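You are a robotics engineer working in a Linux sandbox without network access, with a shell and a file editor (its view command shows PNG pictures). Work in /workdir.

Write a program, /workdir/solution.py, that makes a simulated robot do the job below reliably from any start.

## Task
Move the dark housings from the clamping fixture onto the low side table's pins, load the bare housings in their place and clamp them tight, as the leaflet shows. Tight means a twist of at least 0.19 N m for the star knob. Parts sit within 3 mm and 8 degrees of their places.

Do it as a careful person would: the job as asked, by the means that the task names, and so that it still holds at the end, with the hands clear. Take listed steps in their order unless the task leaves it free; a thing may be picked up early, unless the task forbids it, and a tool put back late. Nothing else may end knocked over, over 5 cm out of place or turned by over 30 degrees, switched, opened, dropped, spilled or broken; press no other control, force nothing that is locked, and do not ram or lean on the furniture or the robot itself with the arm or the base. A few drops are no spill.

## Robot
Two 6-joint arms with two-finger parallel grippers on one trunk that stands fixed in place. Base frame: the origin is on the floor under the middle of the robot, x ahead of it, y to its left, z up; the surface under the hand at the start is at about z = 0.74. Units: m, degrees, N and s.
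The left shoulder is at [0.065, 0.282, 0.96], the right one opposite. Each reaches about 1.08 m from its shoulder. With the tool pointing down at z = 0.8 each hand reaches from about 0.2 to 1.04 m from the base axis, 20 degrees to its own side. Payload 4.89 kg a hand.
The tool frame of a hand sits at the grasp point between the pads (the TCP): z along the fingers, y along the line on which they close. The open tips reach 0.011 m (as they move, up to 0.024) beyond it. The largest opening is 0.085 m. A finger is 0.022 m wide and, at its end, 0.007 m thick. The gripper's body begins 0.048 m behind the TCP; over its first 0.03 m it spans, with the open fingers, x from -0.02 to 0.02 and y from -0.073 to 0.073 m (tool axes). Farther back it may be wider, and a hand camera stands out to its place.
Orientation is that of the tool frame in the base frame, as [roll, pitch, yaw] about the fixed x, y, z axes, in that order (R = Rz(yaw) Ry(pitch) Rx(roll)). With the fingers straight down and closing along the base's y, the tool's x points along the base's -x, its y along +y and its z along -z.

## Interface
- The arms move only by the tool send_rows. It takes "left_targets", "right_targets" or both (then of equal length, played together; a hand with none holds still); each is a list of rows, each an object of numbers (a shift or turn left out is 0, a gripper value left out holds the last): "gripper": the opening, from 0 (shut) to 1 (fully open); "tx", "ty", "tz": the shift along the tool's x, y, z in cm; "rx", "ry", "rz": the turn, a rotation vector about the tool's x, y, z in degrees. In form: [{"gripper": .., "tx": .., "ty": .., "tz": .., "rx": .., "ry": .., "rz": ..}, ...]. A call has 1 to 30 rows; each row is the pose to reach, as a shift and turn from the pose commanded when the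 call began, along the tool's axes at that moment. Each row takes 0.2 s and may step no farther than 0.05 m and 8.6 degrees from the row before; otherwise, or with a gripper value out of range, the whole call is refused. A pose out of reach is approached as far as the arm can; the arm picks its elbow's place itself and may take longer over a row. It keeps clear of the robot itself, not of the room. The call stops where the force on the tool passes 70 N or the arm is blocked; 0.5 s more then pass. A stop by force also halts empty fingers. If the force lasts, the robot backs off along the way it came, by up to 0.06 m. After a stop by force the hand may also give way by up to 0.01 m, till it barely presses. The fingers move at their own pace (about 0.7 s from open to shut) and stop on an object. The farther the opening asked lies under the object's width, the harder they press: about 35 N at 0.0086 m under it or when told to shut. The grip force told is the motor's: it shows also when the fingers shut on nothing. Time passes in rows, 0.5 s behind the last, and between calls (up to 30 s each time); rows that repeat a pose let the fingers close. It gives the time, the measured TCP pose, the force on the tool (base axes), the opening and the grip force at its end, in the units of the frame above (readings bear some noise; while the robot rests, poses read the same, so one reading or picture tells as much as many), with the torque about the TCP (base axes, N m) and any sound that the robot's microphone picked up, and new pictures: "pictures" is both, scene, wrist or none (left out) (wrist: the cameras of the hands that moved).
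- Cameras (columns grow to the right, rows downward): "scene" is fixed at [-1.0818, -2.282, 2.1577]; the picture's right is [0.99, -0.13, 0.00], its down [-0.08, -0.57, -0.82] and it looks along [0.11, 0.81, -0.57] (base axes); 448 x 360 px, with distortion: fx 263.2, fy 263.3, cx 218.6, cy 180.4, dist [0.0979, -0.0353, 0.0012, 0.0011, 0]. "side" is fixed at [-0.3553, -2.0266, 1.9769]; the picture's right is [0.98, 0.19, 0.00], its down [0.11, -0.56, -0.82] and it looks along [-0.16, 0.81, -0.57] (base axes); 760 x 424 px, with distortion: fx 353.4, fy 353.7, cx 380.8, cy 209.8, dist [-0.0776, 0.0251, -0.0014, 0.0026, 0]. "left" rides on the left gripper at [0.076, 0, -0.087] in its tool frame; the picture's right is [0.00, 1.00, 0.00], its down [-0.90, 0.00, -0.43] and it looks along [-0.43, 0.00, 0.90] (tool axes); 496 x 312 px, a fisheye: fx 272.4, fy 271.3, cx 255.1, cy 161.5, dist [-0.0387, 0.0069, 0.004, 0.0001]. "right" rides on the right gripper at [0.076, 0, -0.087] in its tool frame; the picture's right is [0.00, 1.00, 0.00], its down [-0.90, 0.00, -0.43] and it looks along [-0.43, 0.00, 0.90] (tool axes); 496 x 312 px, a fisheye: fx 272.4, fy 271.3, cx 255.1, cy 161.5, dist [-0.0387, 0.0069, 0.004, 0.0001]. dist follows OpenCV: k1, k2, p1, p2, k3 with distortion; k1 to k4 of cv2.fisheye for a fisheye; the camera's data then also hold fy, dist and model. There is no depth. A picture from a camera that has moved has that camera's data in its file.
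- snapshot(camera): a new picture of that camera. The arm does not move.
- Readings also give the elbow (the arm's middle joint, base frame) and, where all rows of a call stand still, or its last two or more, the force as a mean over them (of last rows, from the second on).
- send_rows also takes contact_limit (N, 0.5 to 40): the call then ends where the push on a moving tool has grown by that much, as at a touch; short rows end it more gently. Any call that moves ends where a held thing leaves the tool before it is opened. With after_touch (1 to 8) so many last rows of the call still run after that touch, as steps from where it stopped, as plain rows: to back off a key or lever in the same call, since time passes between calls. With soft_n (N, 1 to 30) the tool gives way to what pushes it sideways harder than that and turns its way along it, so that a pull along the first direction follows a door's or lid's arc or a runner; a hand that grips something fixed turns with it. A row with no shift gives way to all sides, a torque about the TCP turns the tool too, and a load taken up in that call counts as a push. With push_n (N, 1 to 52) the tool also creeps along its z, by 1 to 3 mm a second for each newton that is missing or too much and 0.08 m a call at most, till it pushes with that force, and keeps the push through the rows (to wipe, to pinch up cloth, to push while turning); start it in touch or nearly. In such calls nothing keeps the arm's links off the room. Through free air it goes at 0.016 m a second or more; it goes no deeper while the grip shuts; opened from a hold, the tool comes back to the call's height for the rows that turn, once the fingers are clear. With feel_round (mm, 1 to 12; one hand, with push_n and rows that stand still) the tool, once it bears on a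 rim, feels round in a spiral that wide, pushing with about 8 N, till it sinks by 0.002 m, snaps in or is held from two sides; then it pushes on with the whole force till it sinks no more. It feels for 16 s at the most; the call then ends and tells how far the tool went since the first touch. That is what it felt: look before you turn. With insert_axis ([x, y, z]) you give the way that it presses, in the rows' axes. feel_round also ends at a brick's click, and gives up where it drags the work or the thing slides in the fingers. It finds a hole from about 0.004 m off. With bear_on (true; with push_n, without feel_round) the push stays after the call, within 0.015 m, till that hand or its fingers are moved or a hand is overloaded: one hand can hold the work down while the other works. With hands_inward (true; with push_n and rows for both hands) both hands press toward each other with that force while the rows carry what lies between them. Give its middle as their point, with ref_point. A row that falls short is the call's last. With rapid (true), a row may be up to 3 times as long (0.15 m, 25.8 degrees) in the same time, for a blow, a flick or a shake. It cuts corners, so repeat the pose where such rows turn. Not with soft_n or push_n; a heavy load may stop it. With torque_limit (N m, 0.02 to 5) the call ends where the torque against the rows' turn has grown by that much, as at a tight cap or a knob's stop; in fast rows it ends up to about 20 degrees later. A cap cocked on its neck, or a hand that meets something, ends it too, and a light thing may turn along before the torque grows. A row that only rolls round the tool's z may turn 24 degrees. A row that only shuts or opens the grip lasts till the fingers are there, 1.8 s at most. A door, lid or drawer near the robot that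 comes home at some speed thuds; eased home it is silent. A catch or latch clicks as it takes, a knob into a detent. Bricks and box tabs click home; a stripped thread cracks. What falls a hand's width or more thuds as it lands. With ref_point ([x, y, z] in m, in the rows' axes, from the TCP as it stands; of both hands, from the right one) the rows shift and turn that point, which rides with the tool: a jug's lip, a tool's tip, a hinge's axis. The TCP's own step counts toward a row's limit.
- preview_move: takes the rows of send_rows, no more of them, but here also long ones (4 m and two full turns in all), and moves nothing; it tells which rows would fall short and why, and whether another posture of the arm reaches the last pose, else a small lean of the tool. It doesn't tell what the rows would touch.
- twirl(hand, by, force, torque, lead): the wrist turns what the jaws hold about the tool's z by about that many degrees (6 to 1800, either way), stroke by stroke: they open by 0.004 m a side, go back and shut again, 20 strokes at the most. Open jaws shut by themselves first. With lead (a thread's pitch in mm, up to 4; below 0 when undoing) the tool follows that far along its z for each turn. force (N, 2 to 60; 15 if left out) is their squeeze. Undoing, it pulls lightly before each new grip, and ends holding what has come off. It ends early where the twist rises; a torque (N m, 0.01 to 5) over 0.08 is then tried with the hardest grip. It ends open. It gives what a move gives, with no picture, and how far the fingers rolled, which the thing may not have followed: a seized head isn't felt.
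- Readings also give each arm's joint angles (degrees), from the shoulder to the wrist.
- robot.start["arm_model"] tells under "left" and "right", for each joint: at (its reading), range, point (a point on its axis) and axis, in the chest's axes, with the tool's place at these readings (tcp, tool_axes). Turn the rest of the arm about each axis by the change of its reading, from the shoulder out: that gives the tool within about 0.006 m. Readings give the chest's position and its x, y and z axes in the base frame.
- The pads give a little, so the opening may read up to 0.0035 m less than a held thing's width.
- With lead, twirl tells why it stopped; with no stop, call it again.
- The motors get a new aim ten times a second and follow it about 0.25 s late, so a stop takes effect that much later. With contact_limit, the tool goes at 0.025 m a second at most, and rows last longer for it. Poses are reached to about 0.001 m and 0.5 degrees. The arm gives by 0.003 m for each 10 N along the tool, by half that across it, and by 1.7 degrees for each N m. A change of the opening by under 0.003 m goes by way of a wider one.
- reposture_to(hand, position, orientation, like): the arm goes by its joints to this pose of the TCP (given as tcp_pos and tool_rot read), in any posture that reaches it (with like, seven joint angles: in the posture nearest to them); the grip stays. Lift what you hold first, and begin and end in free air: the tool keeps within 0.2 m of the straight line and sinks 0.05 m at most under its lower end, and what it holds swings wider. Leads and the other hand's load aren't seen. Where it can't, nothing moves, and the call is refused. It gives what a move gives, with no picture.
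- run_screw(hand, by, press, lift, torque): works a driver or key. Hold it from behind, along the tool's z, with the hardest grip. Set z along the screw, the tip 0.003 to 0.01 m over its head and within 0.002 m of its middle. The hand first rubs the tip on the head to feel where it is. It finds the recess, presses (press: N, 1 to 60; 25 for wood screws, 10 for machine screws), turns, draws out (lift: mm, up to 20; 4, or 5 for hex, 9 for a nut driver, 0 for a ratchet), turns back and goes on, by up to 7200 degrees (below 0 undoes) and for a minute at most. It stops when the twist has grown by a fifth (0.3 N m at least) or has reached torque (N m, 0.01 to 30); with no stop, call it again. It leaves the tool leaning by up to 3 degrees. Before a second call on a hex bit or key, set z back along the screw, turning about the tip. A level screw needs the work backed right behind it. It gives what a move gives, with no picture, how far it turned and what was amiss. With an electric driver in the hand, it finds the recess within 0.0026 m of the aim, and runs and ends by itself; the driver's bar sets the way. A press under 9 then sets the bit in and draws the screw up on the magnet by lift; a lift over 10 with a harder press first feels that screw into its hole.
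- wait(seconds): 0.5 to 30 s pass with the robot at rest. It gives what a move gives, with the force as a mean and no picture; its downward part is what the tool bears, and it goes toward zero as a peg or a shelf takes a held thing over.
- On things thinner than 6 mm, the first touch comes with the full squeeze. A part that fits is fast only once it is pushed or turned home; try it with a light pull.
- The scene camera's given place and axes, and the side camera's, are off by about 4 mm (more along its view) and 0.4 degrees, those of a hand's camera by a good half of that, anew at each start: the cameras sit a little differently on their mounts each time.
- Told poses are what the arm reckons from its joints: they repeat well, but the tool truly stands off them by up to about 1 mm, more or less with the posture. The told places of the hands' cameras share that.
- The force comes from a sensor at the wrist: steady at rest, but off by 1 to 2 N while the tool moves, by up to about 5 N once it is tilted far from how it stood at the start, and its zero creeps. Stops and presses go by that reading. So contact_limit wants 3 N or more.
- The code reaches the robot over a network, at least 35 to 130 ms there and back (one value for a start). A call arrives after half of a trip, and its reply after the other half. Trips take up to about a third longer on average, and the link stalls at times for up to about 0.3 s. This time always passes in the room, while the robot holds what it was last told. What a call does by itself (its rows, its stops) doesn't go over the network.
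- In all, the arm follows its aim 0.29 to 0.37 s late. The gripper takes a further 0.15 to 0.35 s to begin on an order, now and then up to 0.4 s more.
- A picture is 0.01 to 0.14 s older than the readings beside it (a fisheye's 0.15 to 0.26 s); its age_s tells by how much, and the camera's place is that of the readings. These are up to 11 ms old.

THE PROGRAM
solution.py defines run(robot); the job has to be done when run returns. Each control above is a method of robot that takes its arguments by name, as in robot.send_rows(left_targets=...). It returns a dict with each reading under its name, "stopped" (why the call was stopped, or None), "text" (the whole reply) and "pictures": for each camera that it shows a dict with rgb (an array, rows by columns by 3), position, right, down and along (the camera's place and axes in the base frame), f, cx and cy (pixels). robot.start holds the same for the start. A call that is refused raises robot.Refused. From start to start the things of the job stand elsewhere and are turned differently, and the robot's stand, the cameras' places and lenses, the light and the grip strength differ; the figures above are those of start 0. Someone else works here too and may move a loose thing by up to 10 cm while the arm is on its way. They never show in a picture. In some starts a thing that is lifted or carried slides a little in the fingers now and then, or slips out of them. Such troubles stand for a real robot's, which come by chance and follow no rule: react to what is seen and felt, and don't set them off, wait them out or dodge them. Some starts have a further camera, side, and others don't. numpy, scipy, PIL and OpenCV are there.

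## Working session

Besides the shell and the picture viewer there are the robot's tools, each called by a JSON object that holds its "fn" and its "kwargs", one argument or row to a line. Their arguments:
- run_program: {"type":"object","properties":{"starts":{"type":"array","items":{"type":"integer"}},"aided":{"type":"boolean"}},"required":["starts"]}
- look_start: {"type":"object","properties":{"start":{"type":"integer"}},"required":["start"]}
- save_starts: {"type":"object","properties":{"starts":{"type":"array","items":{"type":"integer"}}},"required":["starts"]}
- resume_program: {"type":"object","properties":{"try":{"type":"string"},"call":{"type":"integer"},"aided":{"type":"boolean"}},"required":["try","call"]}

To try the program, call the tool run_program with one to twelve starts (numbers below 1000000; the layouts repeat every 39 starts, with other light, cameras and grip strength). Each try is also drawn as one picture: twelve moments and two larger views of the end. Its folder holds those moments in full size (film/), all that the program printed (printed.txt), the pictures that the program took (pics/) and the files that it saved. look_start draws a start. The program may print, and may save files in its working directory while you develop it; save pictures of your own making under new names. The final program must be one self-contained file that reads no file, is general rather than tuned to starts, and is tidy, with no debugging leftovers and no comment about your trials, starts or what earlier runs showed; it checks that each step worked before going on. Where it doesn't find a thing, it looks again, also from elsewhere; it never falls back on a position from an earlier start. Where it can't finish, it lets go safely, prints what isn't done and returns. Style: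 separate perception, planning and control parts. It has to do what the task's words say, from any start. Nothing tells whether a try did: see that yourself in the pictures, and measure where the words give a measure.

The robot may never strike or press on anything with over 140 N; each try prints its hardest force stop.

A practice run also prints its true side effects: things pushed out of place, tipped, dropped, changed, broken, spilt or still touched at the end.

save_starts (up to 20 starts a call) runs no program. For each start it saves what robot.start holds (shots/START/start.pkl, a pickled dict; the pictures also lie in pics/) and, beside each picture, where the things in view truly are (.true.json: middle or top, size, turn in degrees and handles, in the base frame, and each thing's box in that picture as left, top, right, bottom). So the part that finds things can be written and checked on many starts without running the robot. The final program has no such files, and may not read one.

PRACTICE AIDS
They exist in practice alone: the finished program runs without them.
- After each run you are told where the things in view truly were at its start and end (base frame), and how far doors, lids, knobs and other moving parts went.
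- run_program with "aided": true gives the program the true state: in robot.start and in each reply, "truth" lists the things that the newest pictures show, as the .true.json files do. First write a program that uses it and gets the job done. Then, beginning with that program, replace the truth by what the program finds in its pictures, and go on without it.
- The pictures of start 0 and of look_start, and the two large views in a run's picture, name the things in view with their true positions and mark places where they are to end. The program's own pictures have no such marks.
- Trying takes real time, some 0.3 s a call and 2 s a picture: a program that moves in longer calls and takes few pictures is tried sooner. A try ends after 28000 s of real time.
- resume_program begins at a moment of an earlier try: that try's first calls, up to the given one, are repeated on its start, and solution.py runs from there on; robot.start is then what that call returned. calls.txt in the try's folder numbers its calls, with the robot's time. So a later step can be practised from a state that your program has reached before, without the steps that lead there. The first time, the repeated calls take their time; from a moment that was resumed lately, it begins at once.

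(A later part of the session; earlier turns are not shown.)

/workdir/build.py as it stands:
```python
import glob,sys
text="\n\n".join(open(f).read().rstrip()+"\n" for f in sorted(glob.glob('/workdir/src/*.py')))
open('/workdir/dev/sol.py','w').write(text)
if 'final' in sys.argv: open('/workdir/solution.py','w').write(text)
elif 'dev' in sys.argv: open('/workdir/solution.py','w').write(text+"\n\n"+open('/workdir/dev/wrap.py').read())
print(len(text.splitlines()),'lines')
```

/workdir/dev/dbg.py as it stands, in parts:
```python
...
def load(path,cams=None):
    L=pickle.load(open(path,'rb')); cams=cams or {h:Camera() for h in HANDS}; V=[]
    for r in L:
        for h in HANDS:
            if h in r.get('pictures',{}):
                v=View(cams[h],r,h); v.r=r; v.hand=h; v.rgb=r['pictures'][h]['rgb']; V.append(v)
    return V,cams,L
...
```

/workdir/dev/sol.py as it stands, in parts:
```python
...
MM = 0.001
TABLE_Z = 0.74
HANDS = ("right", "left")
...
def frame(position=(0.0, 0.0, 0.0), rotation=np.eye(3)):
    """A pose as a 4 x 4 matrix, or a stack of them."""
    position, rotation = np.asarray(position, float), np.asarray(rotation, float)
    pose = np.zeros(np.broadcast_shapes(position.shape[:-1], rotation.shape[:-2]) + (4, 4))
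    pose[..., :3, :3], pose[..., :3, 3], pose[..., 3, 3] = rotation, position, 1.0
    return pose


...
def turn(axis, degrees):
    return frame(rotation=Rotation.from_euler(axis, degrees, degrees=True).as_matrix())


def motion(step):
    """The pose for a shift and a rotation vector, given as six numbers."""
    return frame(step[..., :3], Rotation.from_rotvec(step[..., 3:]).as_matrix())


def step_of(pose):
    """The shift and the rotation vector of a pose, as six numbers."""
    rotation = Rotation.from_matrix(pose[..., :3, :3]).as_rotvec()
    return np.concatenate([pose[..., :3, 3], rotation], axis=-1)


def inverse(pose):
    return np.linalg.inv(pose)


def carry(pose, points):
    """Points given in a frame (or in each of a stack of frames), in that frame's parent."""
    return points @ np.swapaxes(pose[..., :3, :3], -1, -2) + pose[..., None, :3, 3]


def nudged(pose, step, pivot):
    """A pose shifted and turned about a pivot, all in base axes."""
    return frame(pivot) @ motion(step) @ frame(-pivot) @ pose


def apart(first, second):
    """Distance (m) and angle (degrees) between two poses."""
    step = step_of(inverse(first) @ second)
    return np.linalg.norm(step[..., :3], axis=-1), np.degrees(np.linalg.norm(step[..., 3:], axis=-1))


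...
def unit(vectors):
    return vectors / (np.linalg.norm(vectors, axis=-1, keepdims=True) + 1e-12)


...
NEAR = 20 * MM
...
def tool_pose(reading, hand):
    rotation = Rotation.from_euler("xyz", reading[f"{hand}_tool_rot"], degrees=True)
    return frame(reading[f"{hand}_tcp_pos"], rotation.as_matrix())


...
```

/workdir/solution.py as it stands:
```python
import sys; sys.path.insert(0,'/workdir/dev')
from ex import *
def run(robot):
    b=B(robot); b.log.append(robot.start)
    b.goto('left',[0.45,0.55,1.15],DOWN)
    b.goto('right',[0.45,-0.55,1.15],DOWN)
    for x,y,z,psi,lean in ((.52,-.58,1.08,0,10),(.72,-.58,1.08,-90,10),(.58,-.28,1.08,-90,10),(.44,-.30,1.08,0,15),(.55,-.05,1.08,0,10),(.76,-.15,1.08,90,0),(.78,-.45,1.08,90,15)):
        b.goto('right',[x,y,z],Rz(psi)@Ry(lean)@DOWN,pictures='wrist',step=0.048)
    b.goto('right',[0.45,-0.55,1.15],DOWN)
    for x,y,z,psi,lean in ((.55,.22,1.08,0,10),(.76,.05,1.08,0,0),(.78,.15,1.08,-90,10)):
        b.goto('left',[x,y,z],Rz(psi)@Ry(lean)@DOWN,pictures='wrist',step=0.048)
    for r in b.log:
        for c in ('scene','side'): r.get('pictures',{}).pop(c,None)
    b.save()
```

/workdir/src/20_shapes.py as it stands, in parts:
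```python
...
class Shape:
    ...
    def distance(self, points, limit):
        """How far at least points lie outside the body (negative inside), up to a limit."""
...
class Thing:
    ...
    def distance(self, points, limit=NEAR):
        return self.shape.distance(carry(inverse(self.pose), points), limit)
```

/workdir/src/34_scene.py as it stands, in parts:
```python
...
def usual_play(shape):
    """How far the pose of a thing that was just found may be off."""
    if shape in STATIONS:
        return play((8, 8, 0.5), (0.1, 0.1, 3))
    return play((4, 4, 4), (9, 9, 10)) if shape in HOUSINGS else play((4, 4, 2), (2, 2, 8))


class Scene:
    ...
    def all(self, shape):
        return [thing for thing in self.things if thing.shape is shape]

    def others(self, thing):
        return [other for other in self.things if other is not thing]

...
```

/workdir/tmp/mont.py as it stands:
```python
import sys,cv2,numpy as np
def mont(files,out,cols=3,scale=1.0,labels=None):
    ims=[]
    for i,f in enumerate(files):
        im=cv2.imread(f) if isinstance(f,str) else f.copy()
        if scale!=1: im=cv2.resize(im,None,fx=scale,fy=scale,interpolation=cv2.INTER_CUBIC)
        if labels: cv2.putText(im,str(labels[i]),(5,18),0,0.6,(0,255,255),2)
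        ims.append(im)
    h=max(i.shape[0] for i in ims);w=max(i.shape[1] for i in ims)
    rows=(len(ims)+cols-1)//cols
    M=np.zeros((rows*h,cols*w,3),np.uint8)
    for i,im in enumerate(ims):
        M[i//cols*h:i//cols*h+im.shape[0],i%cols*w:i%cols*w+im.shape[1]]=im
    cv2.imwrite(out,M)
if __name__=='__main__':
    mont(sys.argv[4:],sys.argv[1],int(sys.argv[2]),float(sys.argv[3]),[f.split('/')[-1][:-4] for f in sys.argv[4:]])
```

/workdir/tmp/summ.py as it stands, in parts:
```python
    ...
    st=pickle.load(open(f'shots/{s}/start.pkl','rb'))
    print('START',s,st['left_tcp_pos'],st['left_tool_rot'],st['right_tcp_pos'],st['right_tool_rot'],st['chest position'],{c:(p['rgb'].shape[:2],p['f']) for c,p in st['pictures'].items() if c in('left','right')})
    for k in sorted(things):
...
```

```bash
cd /workdir && sed -i 's/return play((8, 8, 0.5), (0.1, 0.1, 3))/return play((8, 8, 0.05), (0.02, 0.02, 3))/' src/34_scene.py && cat > src/40_kinematics.py <<'E'
# ---------------------------------------------------------------------------------------------
# Planning: reach and clearance
# ---------------------------------------------------------------------------------------------

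DOWN = turn("y", 180)       # the tool with its fingers straight down, its camera toward -x
LINK_RADIUS = 55 * MM


def angle_about(axis, start, end):
    """The signed angles about an axis that lead from some vectors to others."""
    return np.arctan2(np.cross(start, end) @ axis, np.sum(start * end, axis=-1) - (start @ axis) * (end @ axis))


class Kinematics:
    """Joint angles of an arm with three parallel joints, in the posture family it starts in."""

    def __init__(self, reading, hand):
        model = reading["arm_model"][hand]
        chest = frame(reading["chest position"], np.transpose(reading["chest axes"]))
        self.real = np.any(model["axis"], axis=1)
        self.home = np.radians(model["at"])[self.real]
        self.limits = np.radians(model["range"])[self.real]
        self.axes = unit(np.array(model["axis"])[self.real] @ chest[:3, :3].T)
        self.points = carry(chest, np.array(model["point"])[self.real])
        self.tool = carry_frame = chest @ frame(model["tcp"], Rotation.from_matrix(np.transpose(model["tool_axes"])).as_matrix())
        self.wrist = self.points[5] + self.axes[5] * ((self.points[4] - self.points[5]) @ self.axes[5])

    def forward(self, joints):
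        """The tool poses for rows of joint angles, and points along the links from the elbow on."""
        chain, corners = np.eye(4), []
        for joint, angles in enumerate((joints - self.home).T):
            chain = chain @ self._turned(joint, angles)
            corners.append(carry(chain, self.points[joint][None])[:, 0])
        elbow, forearm, wrist, flange = corners[2:]
        links = [elbow + (forearm - elbow) * share for share in np.linspace(0, 1, 7)]
        middle = carry(chain, self.wrist[None])[:, 0]
        links += [(forearm + wrist) / 2, wrist, (wrist + middle) / 2, middle, (middle + flange) / 2, flange]
        return chain @ self.tool, np.stack(links, axis=1)

    def solve(self, poses):
        """Joint angles for a stack of tool poses, and which of them the arm takes with ease."""
        base, shoulder, elbow, forearm = self.points[:4]
        upright, level, _, _, yaw_axis, roll_axis = self.axes
        change = poses @ inverse(self.tool)
        out, out_home = carry(change, self.wrist[None])[:, 0] - base, self.wrist - base

        def slant(vector):
            return np.arccos(np.clip(out_home @ level / np.hypot(vector[..., 0], vector[..., 1]), -1, 1))

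        pan = angle_about(upright, out_home, out) + slant(out) - slant(out_home)
        change = self._turned(0, -pan) @ change
        pointing = change[:, :3, :3] @ roll_axis
        yaw = (np.arcsin(np.clip(pointing @ level, -1, 1)) - np.arcsin(roll_axis @ level)) * np.sign(np.cross(yaw_axis, roll_axis) @ level)
        yawed = self._turned(4, yaw)[:, :3, :3]
        pitch = angle_about(level, yawed @ roll_axis, pointing)
        pitched = self._turned(1, pitch)[:, :3, :3]
        roll = angle_about(roll_axis, level, np.swapaxes(pitched @ yawed, 1, 2) @ change[:, :3, :3] @ level)

        def flat(vector):
            return vector - np.multiply.outer(vector @ level, level)

        upper, lower = flat(elbow - shoulder), flat(forearm - elbow)
        span = flat(carry(change, self.wrist[None])[:, 0] + pitched @ (forearm - self.wrist) - shoulder)
        cosine = (np.sum(span ** 2, axis=1) - upper @ upper - lower @ lower) / (2 * np.linalg.norm(upper) * np.linalg.norm(lower))
        bend_home = angle_about(level, upper, lower)
        bend = np.sign(bend_home) * np.arccos(np.clip(cosine, -1, 1)) - bend_home
        lift = angle_about(level, upper + self._turned(1, bend)[:, :3, :3] @ lower, span)
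        senses = np.r_[1, np.sign(self.axes[1:4] @ level), 1, 1]
        joints = self.home + np.c_[pan, lift, bend, pitch - lift - bend, yaw, roll] * senses
        joints[:, 5] = (joints[:, 5] + np.pi) % (2 * np.pi) - np.pi
        inside = np.all((joints > self.limits[:, 0] + 0.1) & (joints < self.limits[:, 1] - 0.1), axis=1)
        return joints, inside & (np.abs(cosine) < 0.95) & (np.abs(pointing @ level) < 0.88)

    def _turned(self, joint, angles):
        return nudged(np.eye(4), np.outer(angles, np.r_[0, 0, 0, self.axes[joint]]), self.points[joint])


def gaps(points, things, radius=0.0, limit=NEAR):
    """For each row of points (balls, with a radius), the room left to the things, up to a limit."""
    room = np.full(points.shape[:-1], limit + radius)
    for thing in things:
        close = np.sum((points - thing.middle) ** 2, axis=-1) < (thing.shape.radius + limit + radius) ** 2
        if close.any():
            room[close] = np.minimum(room[close], thing.distance(points[close], limit + radius))
    return room.min(axis=-1) - radius


def link_gaps(kinematics, joints, things):
    """The room left between the arm's links and the things or the table."""
    links = kinematics.forward(joints)[1]
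    return np.minimum(gaps(links, things, LINK_RADIUS), links[..., 2].min(axis=1) - LINK_RADIUS - TABLE_Z)


def line(start, end, count):
    """Poses from one to another in even steps, both included."""
    return start @ motion(np.linspace(0, 1, count)[:, None] * step_of(inverse(start) @ end))
E
python3 - <<'E'
p='/workdir/src/40_kinematics.py'; s=open(p).read()
s=s.replace("self.tool = carry_frame = chest","self.tool = chest")
open(p,'w').write(s)
E
python3 build.py; cat > tmp/t7.py <<'E'
import sys; sys.path+=['/workdir/dev']
from dbg import *
for s in (1017,1021):
  L=pickle.load(open(f'/workdir/runs/013_start{s}/log.pkl','rb'))
  for h in HANDS:
    K=Kinematics(L[0],h)
    P=np.array([tool_pose(r,h) for r in L]); Q=np.array([r[h+'_joint angles'] for r in L])[:,K.real]
    t=time.time(); q,ok=K.solve(P); t=time.time()-t
    F=K.forward(q)[0]
    print(h,ok.all(),np.abs(np.degrees(q)-Q).max(0).round(2),apart(F,P)[0].max(),apart(F,P)[1].max(),t)
rng=np.random.default_rng(0)
P=frame(rng.uniform([.35,-.2,.76],[1,.6,1.1],(3000,3)))@motion(np.c_[np.zeros((3000,3)),rng.normal(0,.5,(3000,2)),np.zeros(3000)])@turn('z',rng.uniform(0,360,(3000,1)))@DOWN
t=time.time(); q,ok=K.solve(P); print(time.time()-t,ok.mean(),[x[ok].max() for x in apart(K.forward(q)[0],P)])
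print(K.forward(K.home[None])[1][0].round(3))
E
python3 tmp/t7.py
```

```text
914 lines
right True [0.09 0.1  0.11 0.09 0.1  0.06] 3.0197200501572955e-06 1.935988663859539e-08 0.0018138885498046875
left True [9.58 5.9  9.91 5.83 0.28 9.63] 0.12093461118138256 4.417490281137624e-09 0.0012788772583007812
right True [0.07 0.04 0.14 0.13 0.06 0.11] 7.3881159425034705e-06 3.8794032120391954e-10 0.0013437271118164062
left True [12.48  8.75 14.68  8.4   0.82 12.5 ] 0.16525762830364604 8.619945152692039e-10 0.0012679100036621094
0.01521444320678711 0.778 [np.float64(0.27191920363207256), np.float64(8.59294842197884e-09)]
[[0.035 0.416 1.384]
 [0.1   0.409 1.385]
 [0.165 0.401 1.385]
 [0.23  0.394 1.385]
 [0.295 0.386 1.386]
 [0.36  0.379 1.386]
 [0.425 0.371 1.386]
 [0.418 0.308 1.386]
 [0.41  0.245 1.386]
 [0.46  0.239 1.386]
 [0.51  0.234 1.386]
 [0.51  0.234 1.336]
 [0.51  0.234 1.286]]
```

```bash
cd /workdir && python3 - <<'E'
p='/workdir/src/40_kinematics.py'; s=open(p).read()
s=s.replace("""        pan = angle_about(upright, out_home, out) + slant(out) - slant(out_home)
""","""        side = np.sign(angle_about(upright, out_home, level))
        pan = angle_about(upright, out_home, out) + side * (slant(out) - slant(out_home))
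""")
open(p,'w').write(s)
E
python3 build.py; python3 tmp/t7.py | head -5; python3 - <<'E'
import pickle
L=pickle.load(open('/workdir/runs/009_start0/log.pkl','rb'))
for r in L[-3:]: print(r['stopped'],'|',r['text'][:900],'\n',[k for k in r if not k.startswith('left')],'\n')
E
```

```text
915 lines
right True [0.09 0.1  0.11 0.09 0.1  0.06] 3.0197200501486396e-06 1.9359886046233867e-08 0.0022509098052978516
left True [0.09 0.07 0.29 0.14 0.05 0.12] 3.8002788697728347e-06 4.069791799187059e-09 0.0009615421295166016
right True [0.07 0.04 0.14 0.13 0.06 0.11] 7.388115942505943e-06 3.8794198034095453e-10 0.0009741783142089844
left True [0.06 0.06 0.13 0.08 0.01 0.09] 6.259417799880134e-06 8.354966557209129e-10 0.0006964206695556641
0.009383201599121094 0.6923333333333334 [np.float64(3.710005138898251e-05), np.float64(8.691471775572504e-09)]
None | taken 
 ['stopped', 'text', 'taken', 'truth', 'pictures'] 

None | taken 
 ['stopped', 'text', 'taken', 'truth', 'pictures'] 

None | taken 
 ['stopped', 'text', 'taken', 'truth', 'pictures'] 
```

```bash
cd /workdir && python3 - <<'E'
import pickle,glob
seen=set()
for f in sorted(glob.glob('/workdir/runs/0*_start0/log.pkl')):
  for r in pickle.load(open(f,'rb')):
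    ks=tuple(k for k in r if not k.startswith('left'))
    if (r['stopped'],ks) in seen: continue
    seen.add((r['stopped'],ks))
    if r['stopped'] or any('roll' in k or 'turn' in k for k in ks): print(f[14:24],r['stopped'],'|',{k:r[k] for k in ks if k not in('text','truth','pictures','stopped','chest axes','chest position','right_elbow','right_joint angles')},'\n')
E
```

```text
005_start0 None | {'t': 5.1, 'right_tcp_pos': [0.5887, -0.1, 0.9607], 'right_tool_rot': [179.9, -19.7, -179.8], 'right_wrist_force': [-0.4, 0.1, 0.1], 'right_mean force': [-0.01, 0.0, -0.06], 'right_wrist_torque': [0.0, -0.07, 0.0], 'right_gripper_width': 0.0853, 'right_finger_force': 0.1, "right joints allow a turn about the tool's z of": [160.0, -190.0]} 

005_start0 None | {'t': 23.5, 'right_tcp_pos': [0.4148, -0.3595, 0.9434], 'right_tool_rot': [179.9, 36.3, 179.9], 'right_wrist_force': [0.4, 0.8, -1.3], 'right_wrist_torque': [-0.14, -0.04, -0.08], 'right_gripper_width': 0.0853, 'right_finger_force': 0.0, 'right hand out of reach, approached as far as the arm can': "row 4 (row 4: the arm would meet the robot's body; short by 0.038 m and 4.0 degrees)", "right joints allow a turn about the tool's z of": [190.0, -150.0]} 

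006_start0 stopped in row 7 (right hand): the force on the tool changed by as much as was asked; the commanded pose now lies on the row's line, as far along as the tool got | {'t': 27.4, 'right_tcp_pos': [0.5473, -0.3231, 0.8783], 'right_tool_rot': [-180.0, -0.1, 90.4], 'right_wrist_force': [-0.2, -0.1, -3.1], 'right_wrist_torque': [0.01, 0.01, 0.0], 'right_gripper_width': 0.0516, 'right_finger_force': 33.8, "right joints allow a turn about the tool's z of": [90.0, -260.0], 'stopped in row 7 (right hand)': "the force on the tool changed by as much as was asked; the commanded pose now lies on the row's line, as far along as the tool got"} 

006_start0 stopped in row 10 (right hand): the force on the tool changed by as much as was asked; the commanded pose now lies on the row's line, as far along as the tool got | {'t': 53.7, 'right_tcp_pos': [0.6438, -0.3234, 0.8742], 'right_tool_rot': [180.0, -0.1, -89.9], 'right_wrist_force': [-1.0, 0.1, -2.2], 'right_wrist_torque': [0.0, -0.02, 0.01], 'right_gripper_width': 0.0516, 'right_finger_force': 34.6, "right joints allow a turn about the tool's z of": [260.0, -80.0], 'stopped in row 10 (right hand)': "the force on the tool changed by as much as was asked; the commanded pose now lies on the row's line, as far along as the tool got"} 

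006_start0 stopped in row 9 (right hand): the force on the tool changed by as much as was asked; the commanded pose now lies on the row's line, as far along as the tool got | {'t': 77.9, 'right_tcp_pos': [0.5249, -0.049, 0.8321], 'right_tool_rot': [179.9, 0.0, -90.1], 'right_wrist_force': [0.0, 0.4, -1.8], 'right_wrist_torque': [-0.05, -0.01, 0.01], 'right_gripper_width': 0.0516, 'right_finger_force': 34.5, "right joints allow a turn about the tool's z of": [240.0, -110.0], 'stopped in row 9 (right hand)': "the force on the tool changed by as much as was asked; the commanded pose now lies on the row's line, as far along as the tool got"} 

006_start0 stopped in row 10 (right hand): the force on the tool changed by as much as was asked; the commanded pose now lies on the row's line, as far along as the tool got | {'t': 103.6, 'right_tcp_pos': [0.6248, -0.05, 0.8212], 'right_tool_rot': [-180.0, 0.0, 90.1], 'right_wrist_force': [0.1, -0.3, -1.9], 'right_mean force': [0.64, -5.35, 6.02], 'right_wrist_torque': [-0.01, -0.07, 0.01], 'right_gripper_width': 0.0496, 'right_finger_force': 33.5, "right joints allow a turn about the tool's z of": [60.0, -280.0], 'stopped in row 10 (right hand)': "the force on the tool changed by as much as was asked; the commanded pose now lies on the row's line, as far along as the tool got"} 

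008_start0 stopped in row 22 (right hand): the force on the tool changed by as much as was asked; the commanded pose now lies on the row's line, as far along as the tool got | {'t': 186.1, 'right_tcp_pos': [0.5752, -0.1001, 0.8728], 'right_tool_rot': [-180.0, 0.1, -179.6], 'right_wrist_force': [0.5, 0.0, -0.5], 'right_mean force': [-1.2, -0.67, 6.76], 'right_wrist_torque': [0.07, 0.01, -0.02], 'right_gripper_width': 0.0496, 'right_finger_force': 34.6, "right joints allow a turn about the tool's z of": [150.0, -190.0], 'stopped in row 22 (right hand)': "the force on the tool changed by as much as was asked; the commanded pose now lies on the row's line, as far along as the tool got"} 

008_start0 stopped in row 16 (right hand): the force on the tool changed by as much as was asked; the commanded pose now lies on the row's line, as far along as the tool got | {'t': 214.5, 'right_tcp_pos': [0.5751, -0.1002, 0.9024], 'right_tool_rot': [-179.9, 0.3, 180.0], 'right_wrist_force': [0.1, 0.5, 0.3], 'right_wrist_torque': [-0.09, -0.01, 0.03], 'right_gripper_width': 0.0344, 'right_finger_force': 34.6, "right joints allow a turn about the tool's z of": [150.0, -190.0], 'stopped in row 16 (right hand)': "the force on the tool changed by as much as was asked; the commanded pose now lies on the row's line, as far along as the tool got"} 

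011_start0 None | {'t': 2.2, 'right_tcp_pos': [0.5504, -0.1003, 1.0002], 'right_tool_rot': [180.0, 0.0, 180.0], 'right_wrist_force': [0.1, 0.1, -0.3], 'right_mean force': [0.53, 0.11, -0.38], 'right_wrist_torque': [-0.03, 0.02, 0.01], 'right_gripper_width': 0.0853, 'right_finger_force': 0.2, "right joints allow a turn about the tool's z of": [150.0, -190.0]} 

011_start0 None | {'taken': '', 't': 9.7, 'right_tcp_pos': [0.5502, -0.0994, 0.9998], 'right_tool_rot': [179.9, 0.1, -90.1], 'right_wrist_force': [0.1, 0.3, -0.3], 'right_mean force': [0.07, 0.35, -0.12], 'right_wrist_torque': [-0.05, 0.03, -0.01], 'right_gripper_width': 0.0853, 'right_finger_force': 0.1, "right joints allow a turn about the tool's z of": [240.0, -100.0]} 
```

```bash
cd /workdir && ls . src dev tmp runs | head -150 && cat build.py && cat src/00* src/10* src/20*
```

```text
.:
build.py
dev
pics
runs
shots
solution.py
src
start0
tmp

dev:
__pycache__
cam.py
dbg.py
ex.py
sol.py

runs:
003_start5
004_start1
005_start0
006_start0
007_start0
008_start0
009_start0
010_start0
011_start0
012_start22
012_start24
012_start4
012_start5
013_start1015
013_start1016
013_start1017
013_start1021
013_start1022
013_start1029
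013_start1030
013_start1033
013_start1035
013_start1037
013_start1044
013_start1048

src:
00_head.py
10_geometry.py
20_shapes.py
30_views.py
32_fitting.py
34_scene.py
40_kinematics.py

tmp:
T0.pkl
a.png
all4.sh
b.png
c.png
cal.py
col.py
he0.npy
m0.png
m1.png
m1.py
m2.png
m2.py
m3.png
m3.py
m4.py
m5.py
mont.py
o1
o2
ps.log
s22.png
s24.png
scene1015.pkl
scene1016.pkl
scene1017.pkl
scene1021.pkl
scene1022.pkl
scene1029.pkl
scene1030.pkl
scene1033.pkl
scene1035.pkl
scene1037.pkl
scene1044.pkl
scene1048.pkl
scene22.pkl
scene24.pkl
scene4.pkl
scene5.pkl
summ.py
summ2.py
t1.py
t2.py
t3.py
t4.py
t5.py
t6.py
t7.py
import glob,sys
text="\n\n".join(open(f).read().rstrip()+"\n" for f in sorted(glob.glob('/workdir/src/*.py')))
open('/workdir/dev/sol.py','w').write(text)
if 'final' in sys.argv: open('/workdir/solution.py','w').write(text)
elif 'dev' in sys.argv: open('/workdir/solution.py','w').write(text+"\n\n"+open('/workdir/dev/wrap.py').read())
print(len(text.splitlines()),'lines')
"""Change the housings on a clamping fixture.

The dark housings go onto the side table's pins, the bare ones onto the fixture's pins, then
the spider goes onto the post and the star knob is screwed tight. The parts of this file:

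    geometry     poses and outlines
    shapes       what the things and the gripper look like
    perception   finds the things in the pictures of the hands' cameras
    planning     chooses grasps, free spots and paths that touch nothing
    control      moves the arms and checks every step
    job          the order of the work
"""
import itertools
from dataclasses import dataclass
from functools import cache, cached_property

import cv2
import numpy as np
from scipy.linalg import block_diag
from scipy.spatial import ConvexHull
from scipy.spatial.transform import Rotation

MM = 0.001
TABLE_Z = 0.74
HANDS = ("right", "left")
# ---------------------------------------------------------------------------------------------
# Geometry
# ---------------------------------------------------------------------------------------------

def frame(position=(0.0, 0.0, 0.0), rotation=np.eye(3)):
    """A pose as a 4 x 4 matrix, or a stack of them."""
    position, rotation = np.asarray(position, float), np.asarray(rotation, float)
    pose = np.zeros(np.broadcast_shapes(position.shape[:-1], rotation.shape[:-2]) + (4, 4))
    pose[..., :3, :3], pose[..., :3, 3], pose[..., 3, 3] = rotation, position, 1.0
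    return pose


def shift(x=0.0, y=0.0, z=0.0):
    return frame((x, y, z))


def turn(axis, degrees):
    return frame(rotation=Rotation.from_euler(axis, degrees, degrees=True).as_matrix())


def motion(step):
    """The pose for a shift and a rotation vector, given as six numbers."""
    return frame(step[..., :3], Rotation.from_rotvec(step[..., 3:]).as_matrix())


def step_of(pose):
    """The shift and the rotation vector of a pose, as six numbers."""
    rotation = Rotation.from_matrix(pose[..., :3, :3]).as_rotvec()
    return np.concatenate([pose[..., :3, 3], rotation], axis=-1)


def inverse(pose):
    return np.linalg.inv(pose)


def carry(pose, points):
    """Points given in a frame (or in each of a stack of frames), in that frame's parent."""
    return points @ np.swapaxes(pose[..., :3, :3], -1, -2) + pose[..., None, :3, 3]


def nudged(pose, step, pivot):
    """A pose shifted and turned about a pivot, all in base axes."""
    return frame(pivot) @ motion(step) @ frame(-pivot) @ pose


def apart(first, second):
    """Distance (m) and angle (degrees) between two poses."""
    step = step_of(inverse(first) @ second)
    return np.linalg.norm(step[..., :3], axis=-1), np.degrees(np.linalg.norm(step[..., 3:], axis=-1))


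def lean_of(pose):
    """Angle (degrees) between a frame's z axis and the upright."""
    return np.degrees(np.arccos(np.clip(pose[..., 2, 2], -1.0, 1.0)))


def unit(vectors):
    return vectors / (np.linalg.norm(vectors, axis=-1, keepdims=True) + 1e-12)


def rounded(*circles):
    """The anticlockwise convex outline around circles given as (x, y, radius)."""
    angles = np.radians(np.arange(0, 360, 15))
    ring = np.c_[np.cos(angles), np.sin(angles)]
    points = np.vstack([(x, y) + ring * radius * 1.005 for x, y, radius in circles])
    return points[ConvexHull(points).vertices]


def box(x0, x1, y0, y1):
    x0, x1, y0, y1 = *sorted((x0, x1)), *sorted((y0, y1))
    return np.array([(x0, y0), (x1, y0), (x1, y1), (x0, y1)], float)


def along(outline, spacing):
    """Evenly spaced points on a closed outline, and its direction at each."""
    sides = np.roll(outline, -1, axis=0) - outline
    lengths = np.linalg.norm(sides, axis=1)
    ends = np.cumsum(lengths)
    count = max(6, round(ends[-1] / spacing))
    places = (np.arange(count) + 0.5) * ends[-1] / count
    side = np.searchsorted(ends, places)
    directions = unit(sides[side])
    return outline[side] + directions * (places - ends[side] + lengths[side])[:, None], directions


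def outward(directions):
    """The level outward normals of an anticlockwise outline."""
    return np.c_[directions[:, 1], -directions[:, 0], np.zeros(len(directions))]


def at_height(points, z):
    return np.c_[points, np.full(len(points), float(z))]
# ---------------------------------------------------------------------------------------------
# Shapes (dimensions in mm, each shape in its own frame with z up from its underside)
# ---------------------------------------------------------------------------------------------

GREEN, DARK, LIGHT, YELLOW, BLUE, TAN, CREAM, MASKED, NOT_DARK = range(9)
UP = np.array([0.0, 0.0, 1.0])
NEAR = 20 * MM


class Shape:
    """A rigid body made of convex prisms, with the contours and colours that a camera sees."""

    def __init__(self, name, spacing, symmetry=1):
        self.name = name
        self.spacing = spacing
        self.symmetry = symmetry            # how often a full turn about z brings it onto itself
        self.solids = []                    # (face planes, lowest corner, highest corner)
        self.skin = np.zeros((0, 3))        # points spread over the surface
        self.contours = np.zeros((0, 13))   # point, direction, both faces' normals, is a crease
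        self.patches = np.zeros((0, 8))     # point, normal, colour, weight
        self.seats = []                     # poses that it offers to other things

    def prism(self, outline, low, high, seen="top side bottom", place=np.eye(4)):
        """Add a convex prism; `seen` names the edges that show in pictures."""
        corners = carry(place, np.vstack([at_height(outline, low), at_height(outline, high)]) * MM)
        planes = np.unique(ConvexHull(corners).equations.round(7), axis=0)
        self.solids.append((planes, corners.min(axis=0), corners.max(axis=0)))
        points, directions = along(outline, self.spacing)
        for name, z, face in (("top", high, UP), ("bottom", low, -UP)):
            if name in seen:
                self._contour(at_height(points, z), at_height(directions, 0), outward(directions), face, 1, place)
        count = max(1, round((high - low) / self.spacing))
        if "side" in seen:
            faces = outward(unit(np.roll(outline, -1, axis=0) - outline))
            before = np.roll(faces, 1, axis=0)
            for z in low + (np.arange(count) + 0.5) * (high - low) / count:
                self._contour(at_height(outline, z), UP, faces, before, np.sum(faces * before, 1) < 0.7, place)
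        rings = [at_height(points, z) * MM for z in np.linspace(low, high, count + 1)]
        self.skin = np.vstack([self.skin, carry(place, np.vstack(rings))] + [corners] * (len(outline) < 9))

    def mark(self, outline, z):
        """Add the contour of a hole or of a painted spot in a level face."""
        points, directions = along(outline, self.spacing)
        self._contour(at_height(points, z), at_height(directions, 0), UP, UP, 1, np.eye(4))

    def colour(self, points, normals, colour, weight):
        """Add surface points of one colour, which share a weight."""
        columns = [np.broadcast_to(normals, points.shape), np.tile((colour, weight / len(points)), (len(points), 1))]
        self.patches = np.vstack([self.patches, np.hstack([points * MM] + columns)])

    def colour_ring(self, outline, z, spacing, colour, weight, normal=UP):
        self.colour(at_height(along(outline, spacing)[0], z), normal, colour, weight)

    def colour_wall(self, outline, heights, spacing, colour, weight):
        points, directions = along(outline, spacing)
        for z in heights:
            self.colour(at_height(points, z), outward(directions), colour, weight / len(heights))

    def _contour(self, points, direction, face, other_face, crease, place):
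        vectors = [np.broadcast_to(v, points.shape) @ place[:3, :3].T for v in (direction, face, other_face)]
        rows = np.c_[carry(place, points * MM), np.hstack(vectors), np.broadcast_to(crease, len(points))]
        self.contours = np.vstack([self.contours, rows])

    @cached_property
    def middle(self):
        return (self.skin.min(axis=0) + self.skin.max(axis=0)) / 2

    @cached_property
    def radius(self):
        return np.linalg.norm(self.skin - self.middle, axis=1).max()

    @cached_property
    def pivot(self):
        """The middle of what shows from above."""
        return np.average(self.patches[:, :3], axis=0, weights=self.patches[:, 7] * (self.patches[:, 5] > 0))

    def distance(self, points, limit):
        """How far at least points lie outside the body (negative inside), up to a limit."""
        nearest = np.full(len(points), limit)
        for planes, low, high in self.solids:
            outside_box = np.maximum(low - points, points - high).max(axis=1)
            close = np.flatnonzero(outside_box < limit)
            outside = (points[close] @ planes[:, :3].T + planes[:, 3]).max(axis=1)
            nearest[close] = np.minimum(nearest[close], np.maximum(outside, outside_box[close]))
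        return nearest

    def hides(self, points, eye, margin=-0.7 * MM):
        """Which points the body, grown by a margin, hides from an eye."""
        planes = np.vstack([solid[0] for solid in self.solids])
        firsts = np.cumsum([0] + [len(solid[0]) for solid in self.solids[:-1]])
        start = points @ planes[:, :3].T + planes[:, 3] - margin
        slope = planes[:, :3] @ eye + planes[:, 3] - margin - start + 1e-12
        crossing = -start / slope
        enters = np.maximum.reduceat(np.where(slope < 0, crossing, 0.0), firsts, axis=1)
        leaves = np.minimum.reduceat(np.where(slope > 0, crossing, 1.0), firsts, axis=1)
        return np.any(np.maximum(enters, 0.0) < np.minimum(leaves, 1.0), axis=1)


def disc(x, y, radius):
    return rounded((x, y, radius))


def housing_shape(name, colour):
    """A diamond foot, a drop-shaped body and a cap with a bright boss; x points to the dot."""
    shape = Shape(name, spacing=6)
    shape.prism(rounded((-2, 0, 27.6), (39, 0, 8), (-38, 0, 9)), 0, 6, "top bottom")
    shape.prism(HOUSING_BODY, 6, 71, "side")
    shape.prism(rounded((-2, 0, 26.5), (18.5, 0, 12.5)), 71, 77, "top bottom")
    shape.prism(disc(-2, 0, 13), 77, 84, "top")
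    shape.mark(disc(-2, 0, 6.7), 84)
    shape.mark(disc(22.9, 0, 4.5), 77.3)
    shape.mark(disc(39, 0, 2.9), 6)
    shape.mark(disc(-38, 0, 3.9), 6)
    shape.colour_wall(HOUSING_BODY, (15, 30, 45, 62), 14, colour, 10)
    shape.colour_ring(disc(-2, 0, 19), 77, 20, colour, 1.5)
    shape.colour(at_height(np.array([(x * 33, y * 9) for x in (1, -1) for y in (1, -1)]), 6), UP, colour, 1.5)
    shape.colour_ring(rounded((0, 0, 20), (30, 0, 5), (-30, 0, 5)), 0, 20, colour, 4, -UP)
    shape.colour_ring(disc(-2, 0, 10), 84, 8, LIGHT, 1.5)
    shape.colour_ring(disc(-2, 0, 2.5), 84, 4, DARK, 1)
    shape.colour_ring(disc(22.9, 0, 1.5), 77, 4, YELLOW, 1.5)
    return shape


def spider_shape():
    """A hub with a square hole along x and y, and four arms on the diagonals."""
    shape = Shape("spider", spacing=7, symmetry=4)
    shape.prism(disc(0, 0, 18), 0, 20, "top side")
    shape.mark(box(-7, 7, -7, 7), 20)
    for x in (49.5, -49.5):
        shape.prism(rounded((x, 49.5, 10), (-x, -49.5, 10)), 0, 10, "top bottom")
        shape.colour(at_height(np.outer((-1, -0.7, -0.4, 0.4, 0.7, 1), (x, 49.5)), 10), UP, TAN, 2)
    shape.colour_ring(disc(0, 0, 13), 20, 10, TAN, 1)
    return shape


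def knob_shape():
    """A six-pointed star with a point along x."""
    shape = Shape("star knob", spacing=3, symmetry=6)
    angles = np.radians(np.arange(0, 360, 30))
    star = np.c_[np.cos(angles), np.sin(angles)] * np.tile((20.0, 16.5), 6)[:, None]
    shape.prism(star[::2], 0, 20, "")
    shape.mark(star, 20)
    shape.mark(disc(0, 0, 4.2), 20)
    shape.colour_ring(disc(0, 0, 13), 20, 7, DARK, 2)
    shape.colour_wall(disc(0, 0, 17), (6, 14), 12, DARK, 2)
    shape.colour_ring(disc(0, 0, 29), 0, 15, NOT_DARK, 2)
    return shape


def add_seat(shape, x, y, base, top, toward, colour):
    """A round pad between a yellow-collared and a dark pin; `toward` is +1 or -1 along y."""
    shape.prism(disc(x, y, 22), base, top, "top")
    shape.colour_ring(disc(x, y, 14), top, 15, colour, 1)
    for offset, collar in ((41, YELLOW), (-36, DARK)):
        shape.prism(disc(x, y + toward * offset, 7.5), base, top, "top")
        shape.prism(box(x - 3, x + 3, y + toward * offset - 3, y + toward * offset + 3), top, top + 15, "")
        shape.colour_ring(disc(x, y + toward * offset, 4.5), top, 5, collar, 0.5)
    shape.seats.append(shift(x * MM, (y + 2 * toward) * MM, top * MM) @ turn("z", 90 * toward))


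def fixture_shape():
    shape = Shape("fixture", spacing=9, symmetry=2)
    shape.prism(box(-95, 95, -125, 125), 0, 14, "top")
    shape.colour_ring(box(-86, 86, -116, 116), 14, 40, LIGHT, 6)
    shape.colour_ring(box(-110, 110, -140, 140), 0, 45, GREEN, 5)
    for x, y in itertools.product((1, -1), repeat=2):
        add_seat(shape, 50 * x, 50 * y, 14, 26, y, LIGHT)
        shape.mark(disc(82 * x, 112 * y, 4), 14)
    shape.prism(box(-6.9, 6.9, -6.9, 6.9), 14, 122, "side")
    shape.prism(disc(0, 0, 3.7), 122, 144, "top")
    return shape


def side_table_shape():
    shape = Shape("side table", spacing=9)
    shape.prism(box(-98, 98, -126, 120), 54, 62.5, "")
    shape.mark(box(-95.8, 95.8, -123.8, 117.6), 62.5)
    shape.colour_ring(box(-80, 80, -114, 108), 62.5, 40, BLUE, 6)
    shape.colour_ring(box(-10, 10, -100, 100), 62.5, 50, BLUE, 2)
    for x, y in itertools.product((1, -1), repeat=2):
        add_seat(shape, 48 * x, 59 * y, 62, 69, -1, CREAM)
        leg = np.array([83 * x, 108 * y - 3])
        shape.prism(leg + box(-15, 15, -15, 15), 0, 3, "")
        shape.prism(leg + box(-8, 8, -8, 8), 3, 54, "")
    return shape


def leaflet_shape():
    """A sheet that leans back on a prop, away from its lower edge along y."""
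    shape = Shape("leaflet", spacing=25)
    length, sheet = 306, turn("y", -60)
    shape.prism(box(0, length, -210, 210), -2, 0, "top", sheet)
    shape.prism(np.array([(5, 0), (193, 0), (153, 256)]), -208, 208, "", turn("x", 90))
    face = np.array(list(itertools.product(np.linspace(0.05, 0.95, 6) * length, np.linspace(-204, 204, 7), [0])))
    shape.colour(carry(sheet, face), sheet[:3, 2], CREAM, 6)
    border = [(-8, y) for y in range(-200, 201, 50)] + [(x, y) for x in (2, 10, 20) for y in (-218, 218)]
    shape.colour(at_height(np.array(border), 0), UP, GREEN, 3)
    return shape


def finger_reach(opening):
    """How far the finger tips stand beyond the TCP at an opening."""
    return np.sqrt((57.5 * MM) ** 2 - (opening / 2 - 5.7 * MM) ** 2) - 33 * MM


def finger_shape(opening):
    """Both fingers with their knuckles, in the tool frame."""
    shape = Shape("gripper", spacing=12)
    half, tip = opening / 2 / MM, finger_reach(opening) / MM
    for side in (1, -1):
        shape.prism(box(-11, 11, side * half, side * (half + 7.5)), tip - 7, tip, "")
        shape.prism(box(-11, 11, side * half, side * (half + 13.5)), tip - 39, tip - 7, "")
        shape.prism(box(-20, 20, side * (half - 2), side * (half + 32)), -50, tip - 42, "")
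        shape.prism(box(-20, 20, side * 25, side * 73), -100, -48, "")
    return shape


@cache
def gripper_points(opening):
    """Points all over the gripper and its camera, in the tool frame."""
    shape = finger_shape(opening)
    shape.spacing = 18
    shape.prism(box(-20, 20, -25, 25), -90, -48, "")
    shape.prism(box(-55, -30, -30, 30), -118, -82, "")
    shape.prism(box(60, 100, -16, 16), -115, -83, "")
    shape.prism(disc(0, 0, 40), -150, -90, "")
    undersides = np.array([(0, 0, -48), (70, 0, -83), (80, 0, -83), (90, 0, -83), (48, 0, -100)]) * MM
    return np.vstack([shape.skin, undersides])


HOUSING_BODY = rounded((-2, 0, 25), (18.5, 0, 11))
DARK_HOUSING = housing_shape("dark housing", DARK)
BARE_HOUSING = housing_shape("bare housing", LIGHT)
SPIDER = spider_shape()
KNOB = knob_shape()
FIXTURE = fixture_shape()
SIDE_TABLE = side_table_shape()
LEAFLET = leaflet_shape()

STATIONS = (SIDE_TABLE, FIXTURE, LEAFLET)
HOUSINGS = (DARK_HOUSING, BARE_HOUSING)
PARTS = (*HOUSINGS, SPIDER, KNOB)
EXPECTED = {SIDE_TABLE: 1, FIXTURE: 1, LEAFLET: 1, DARK_HOUSING: 4, BARE_HOUSING: 4, SPIDER: 1, KNOB: 1}


@dataclass(eq=False)
class Thing:
    """A shape at a pose in the base frame."""
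    shape: Shape
    pose: np.ndarray

    @property
    def middle(self):
        return carry(self.pose, self.shape.middle[None])[0]

    @property
    def pivot(self):
        return carry(self.pose, self.shape.pivot[None])[0]

    def distance(self, points, limit=NEAR):
        return self.shape.distance(carry(inverse(self.pose), points), limit)
```

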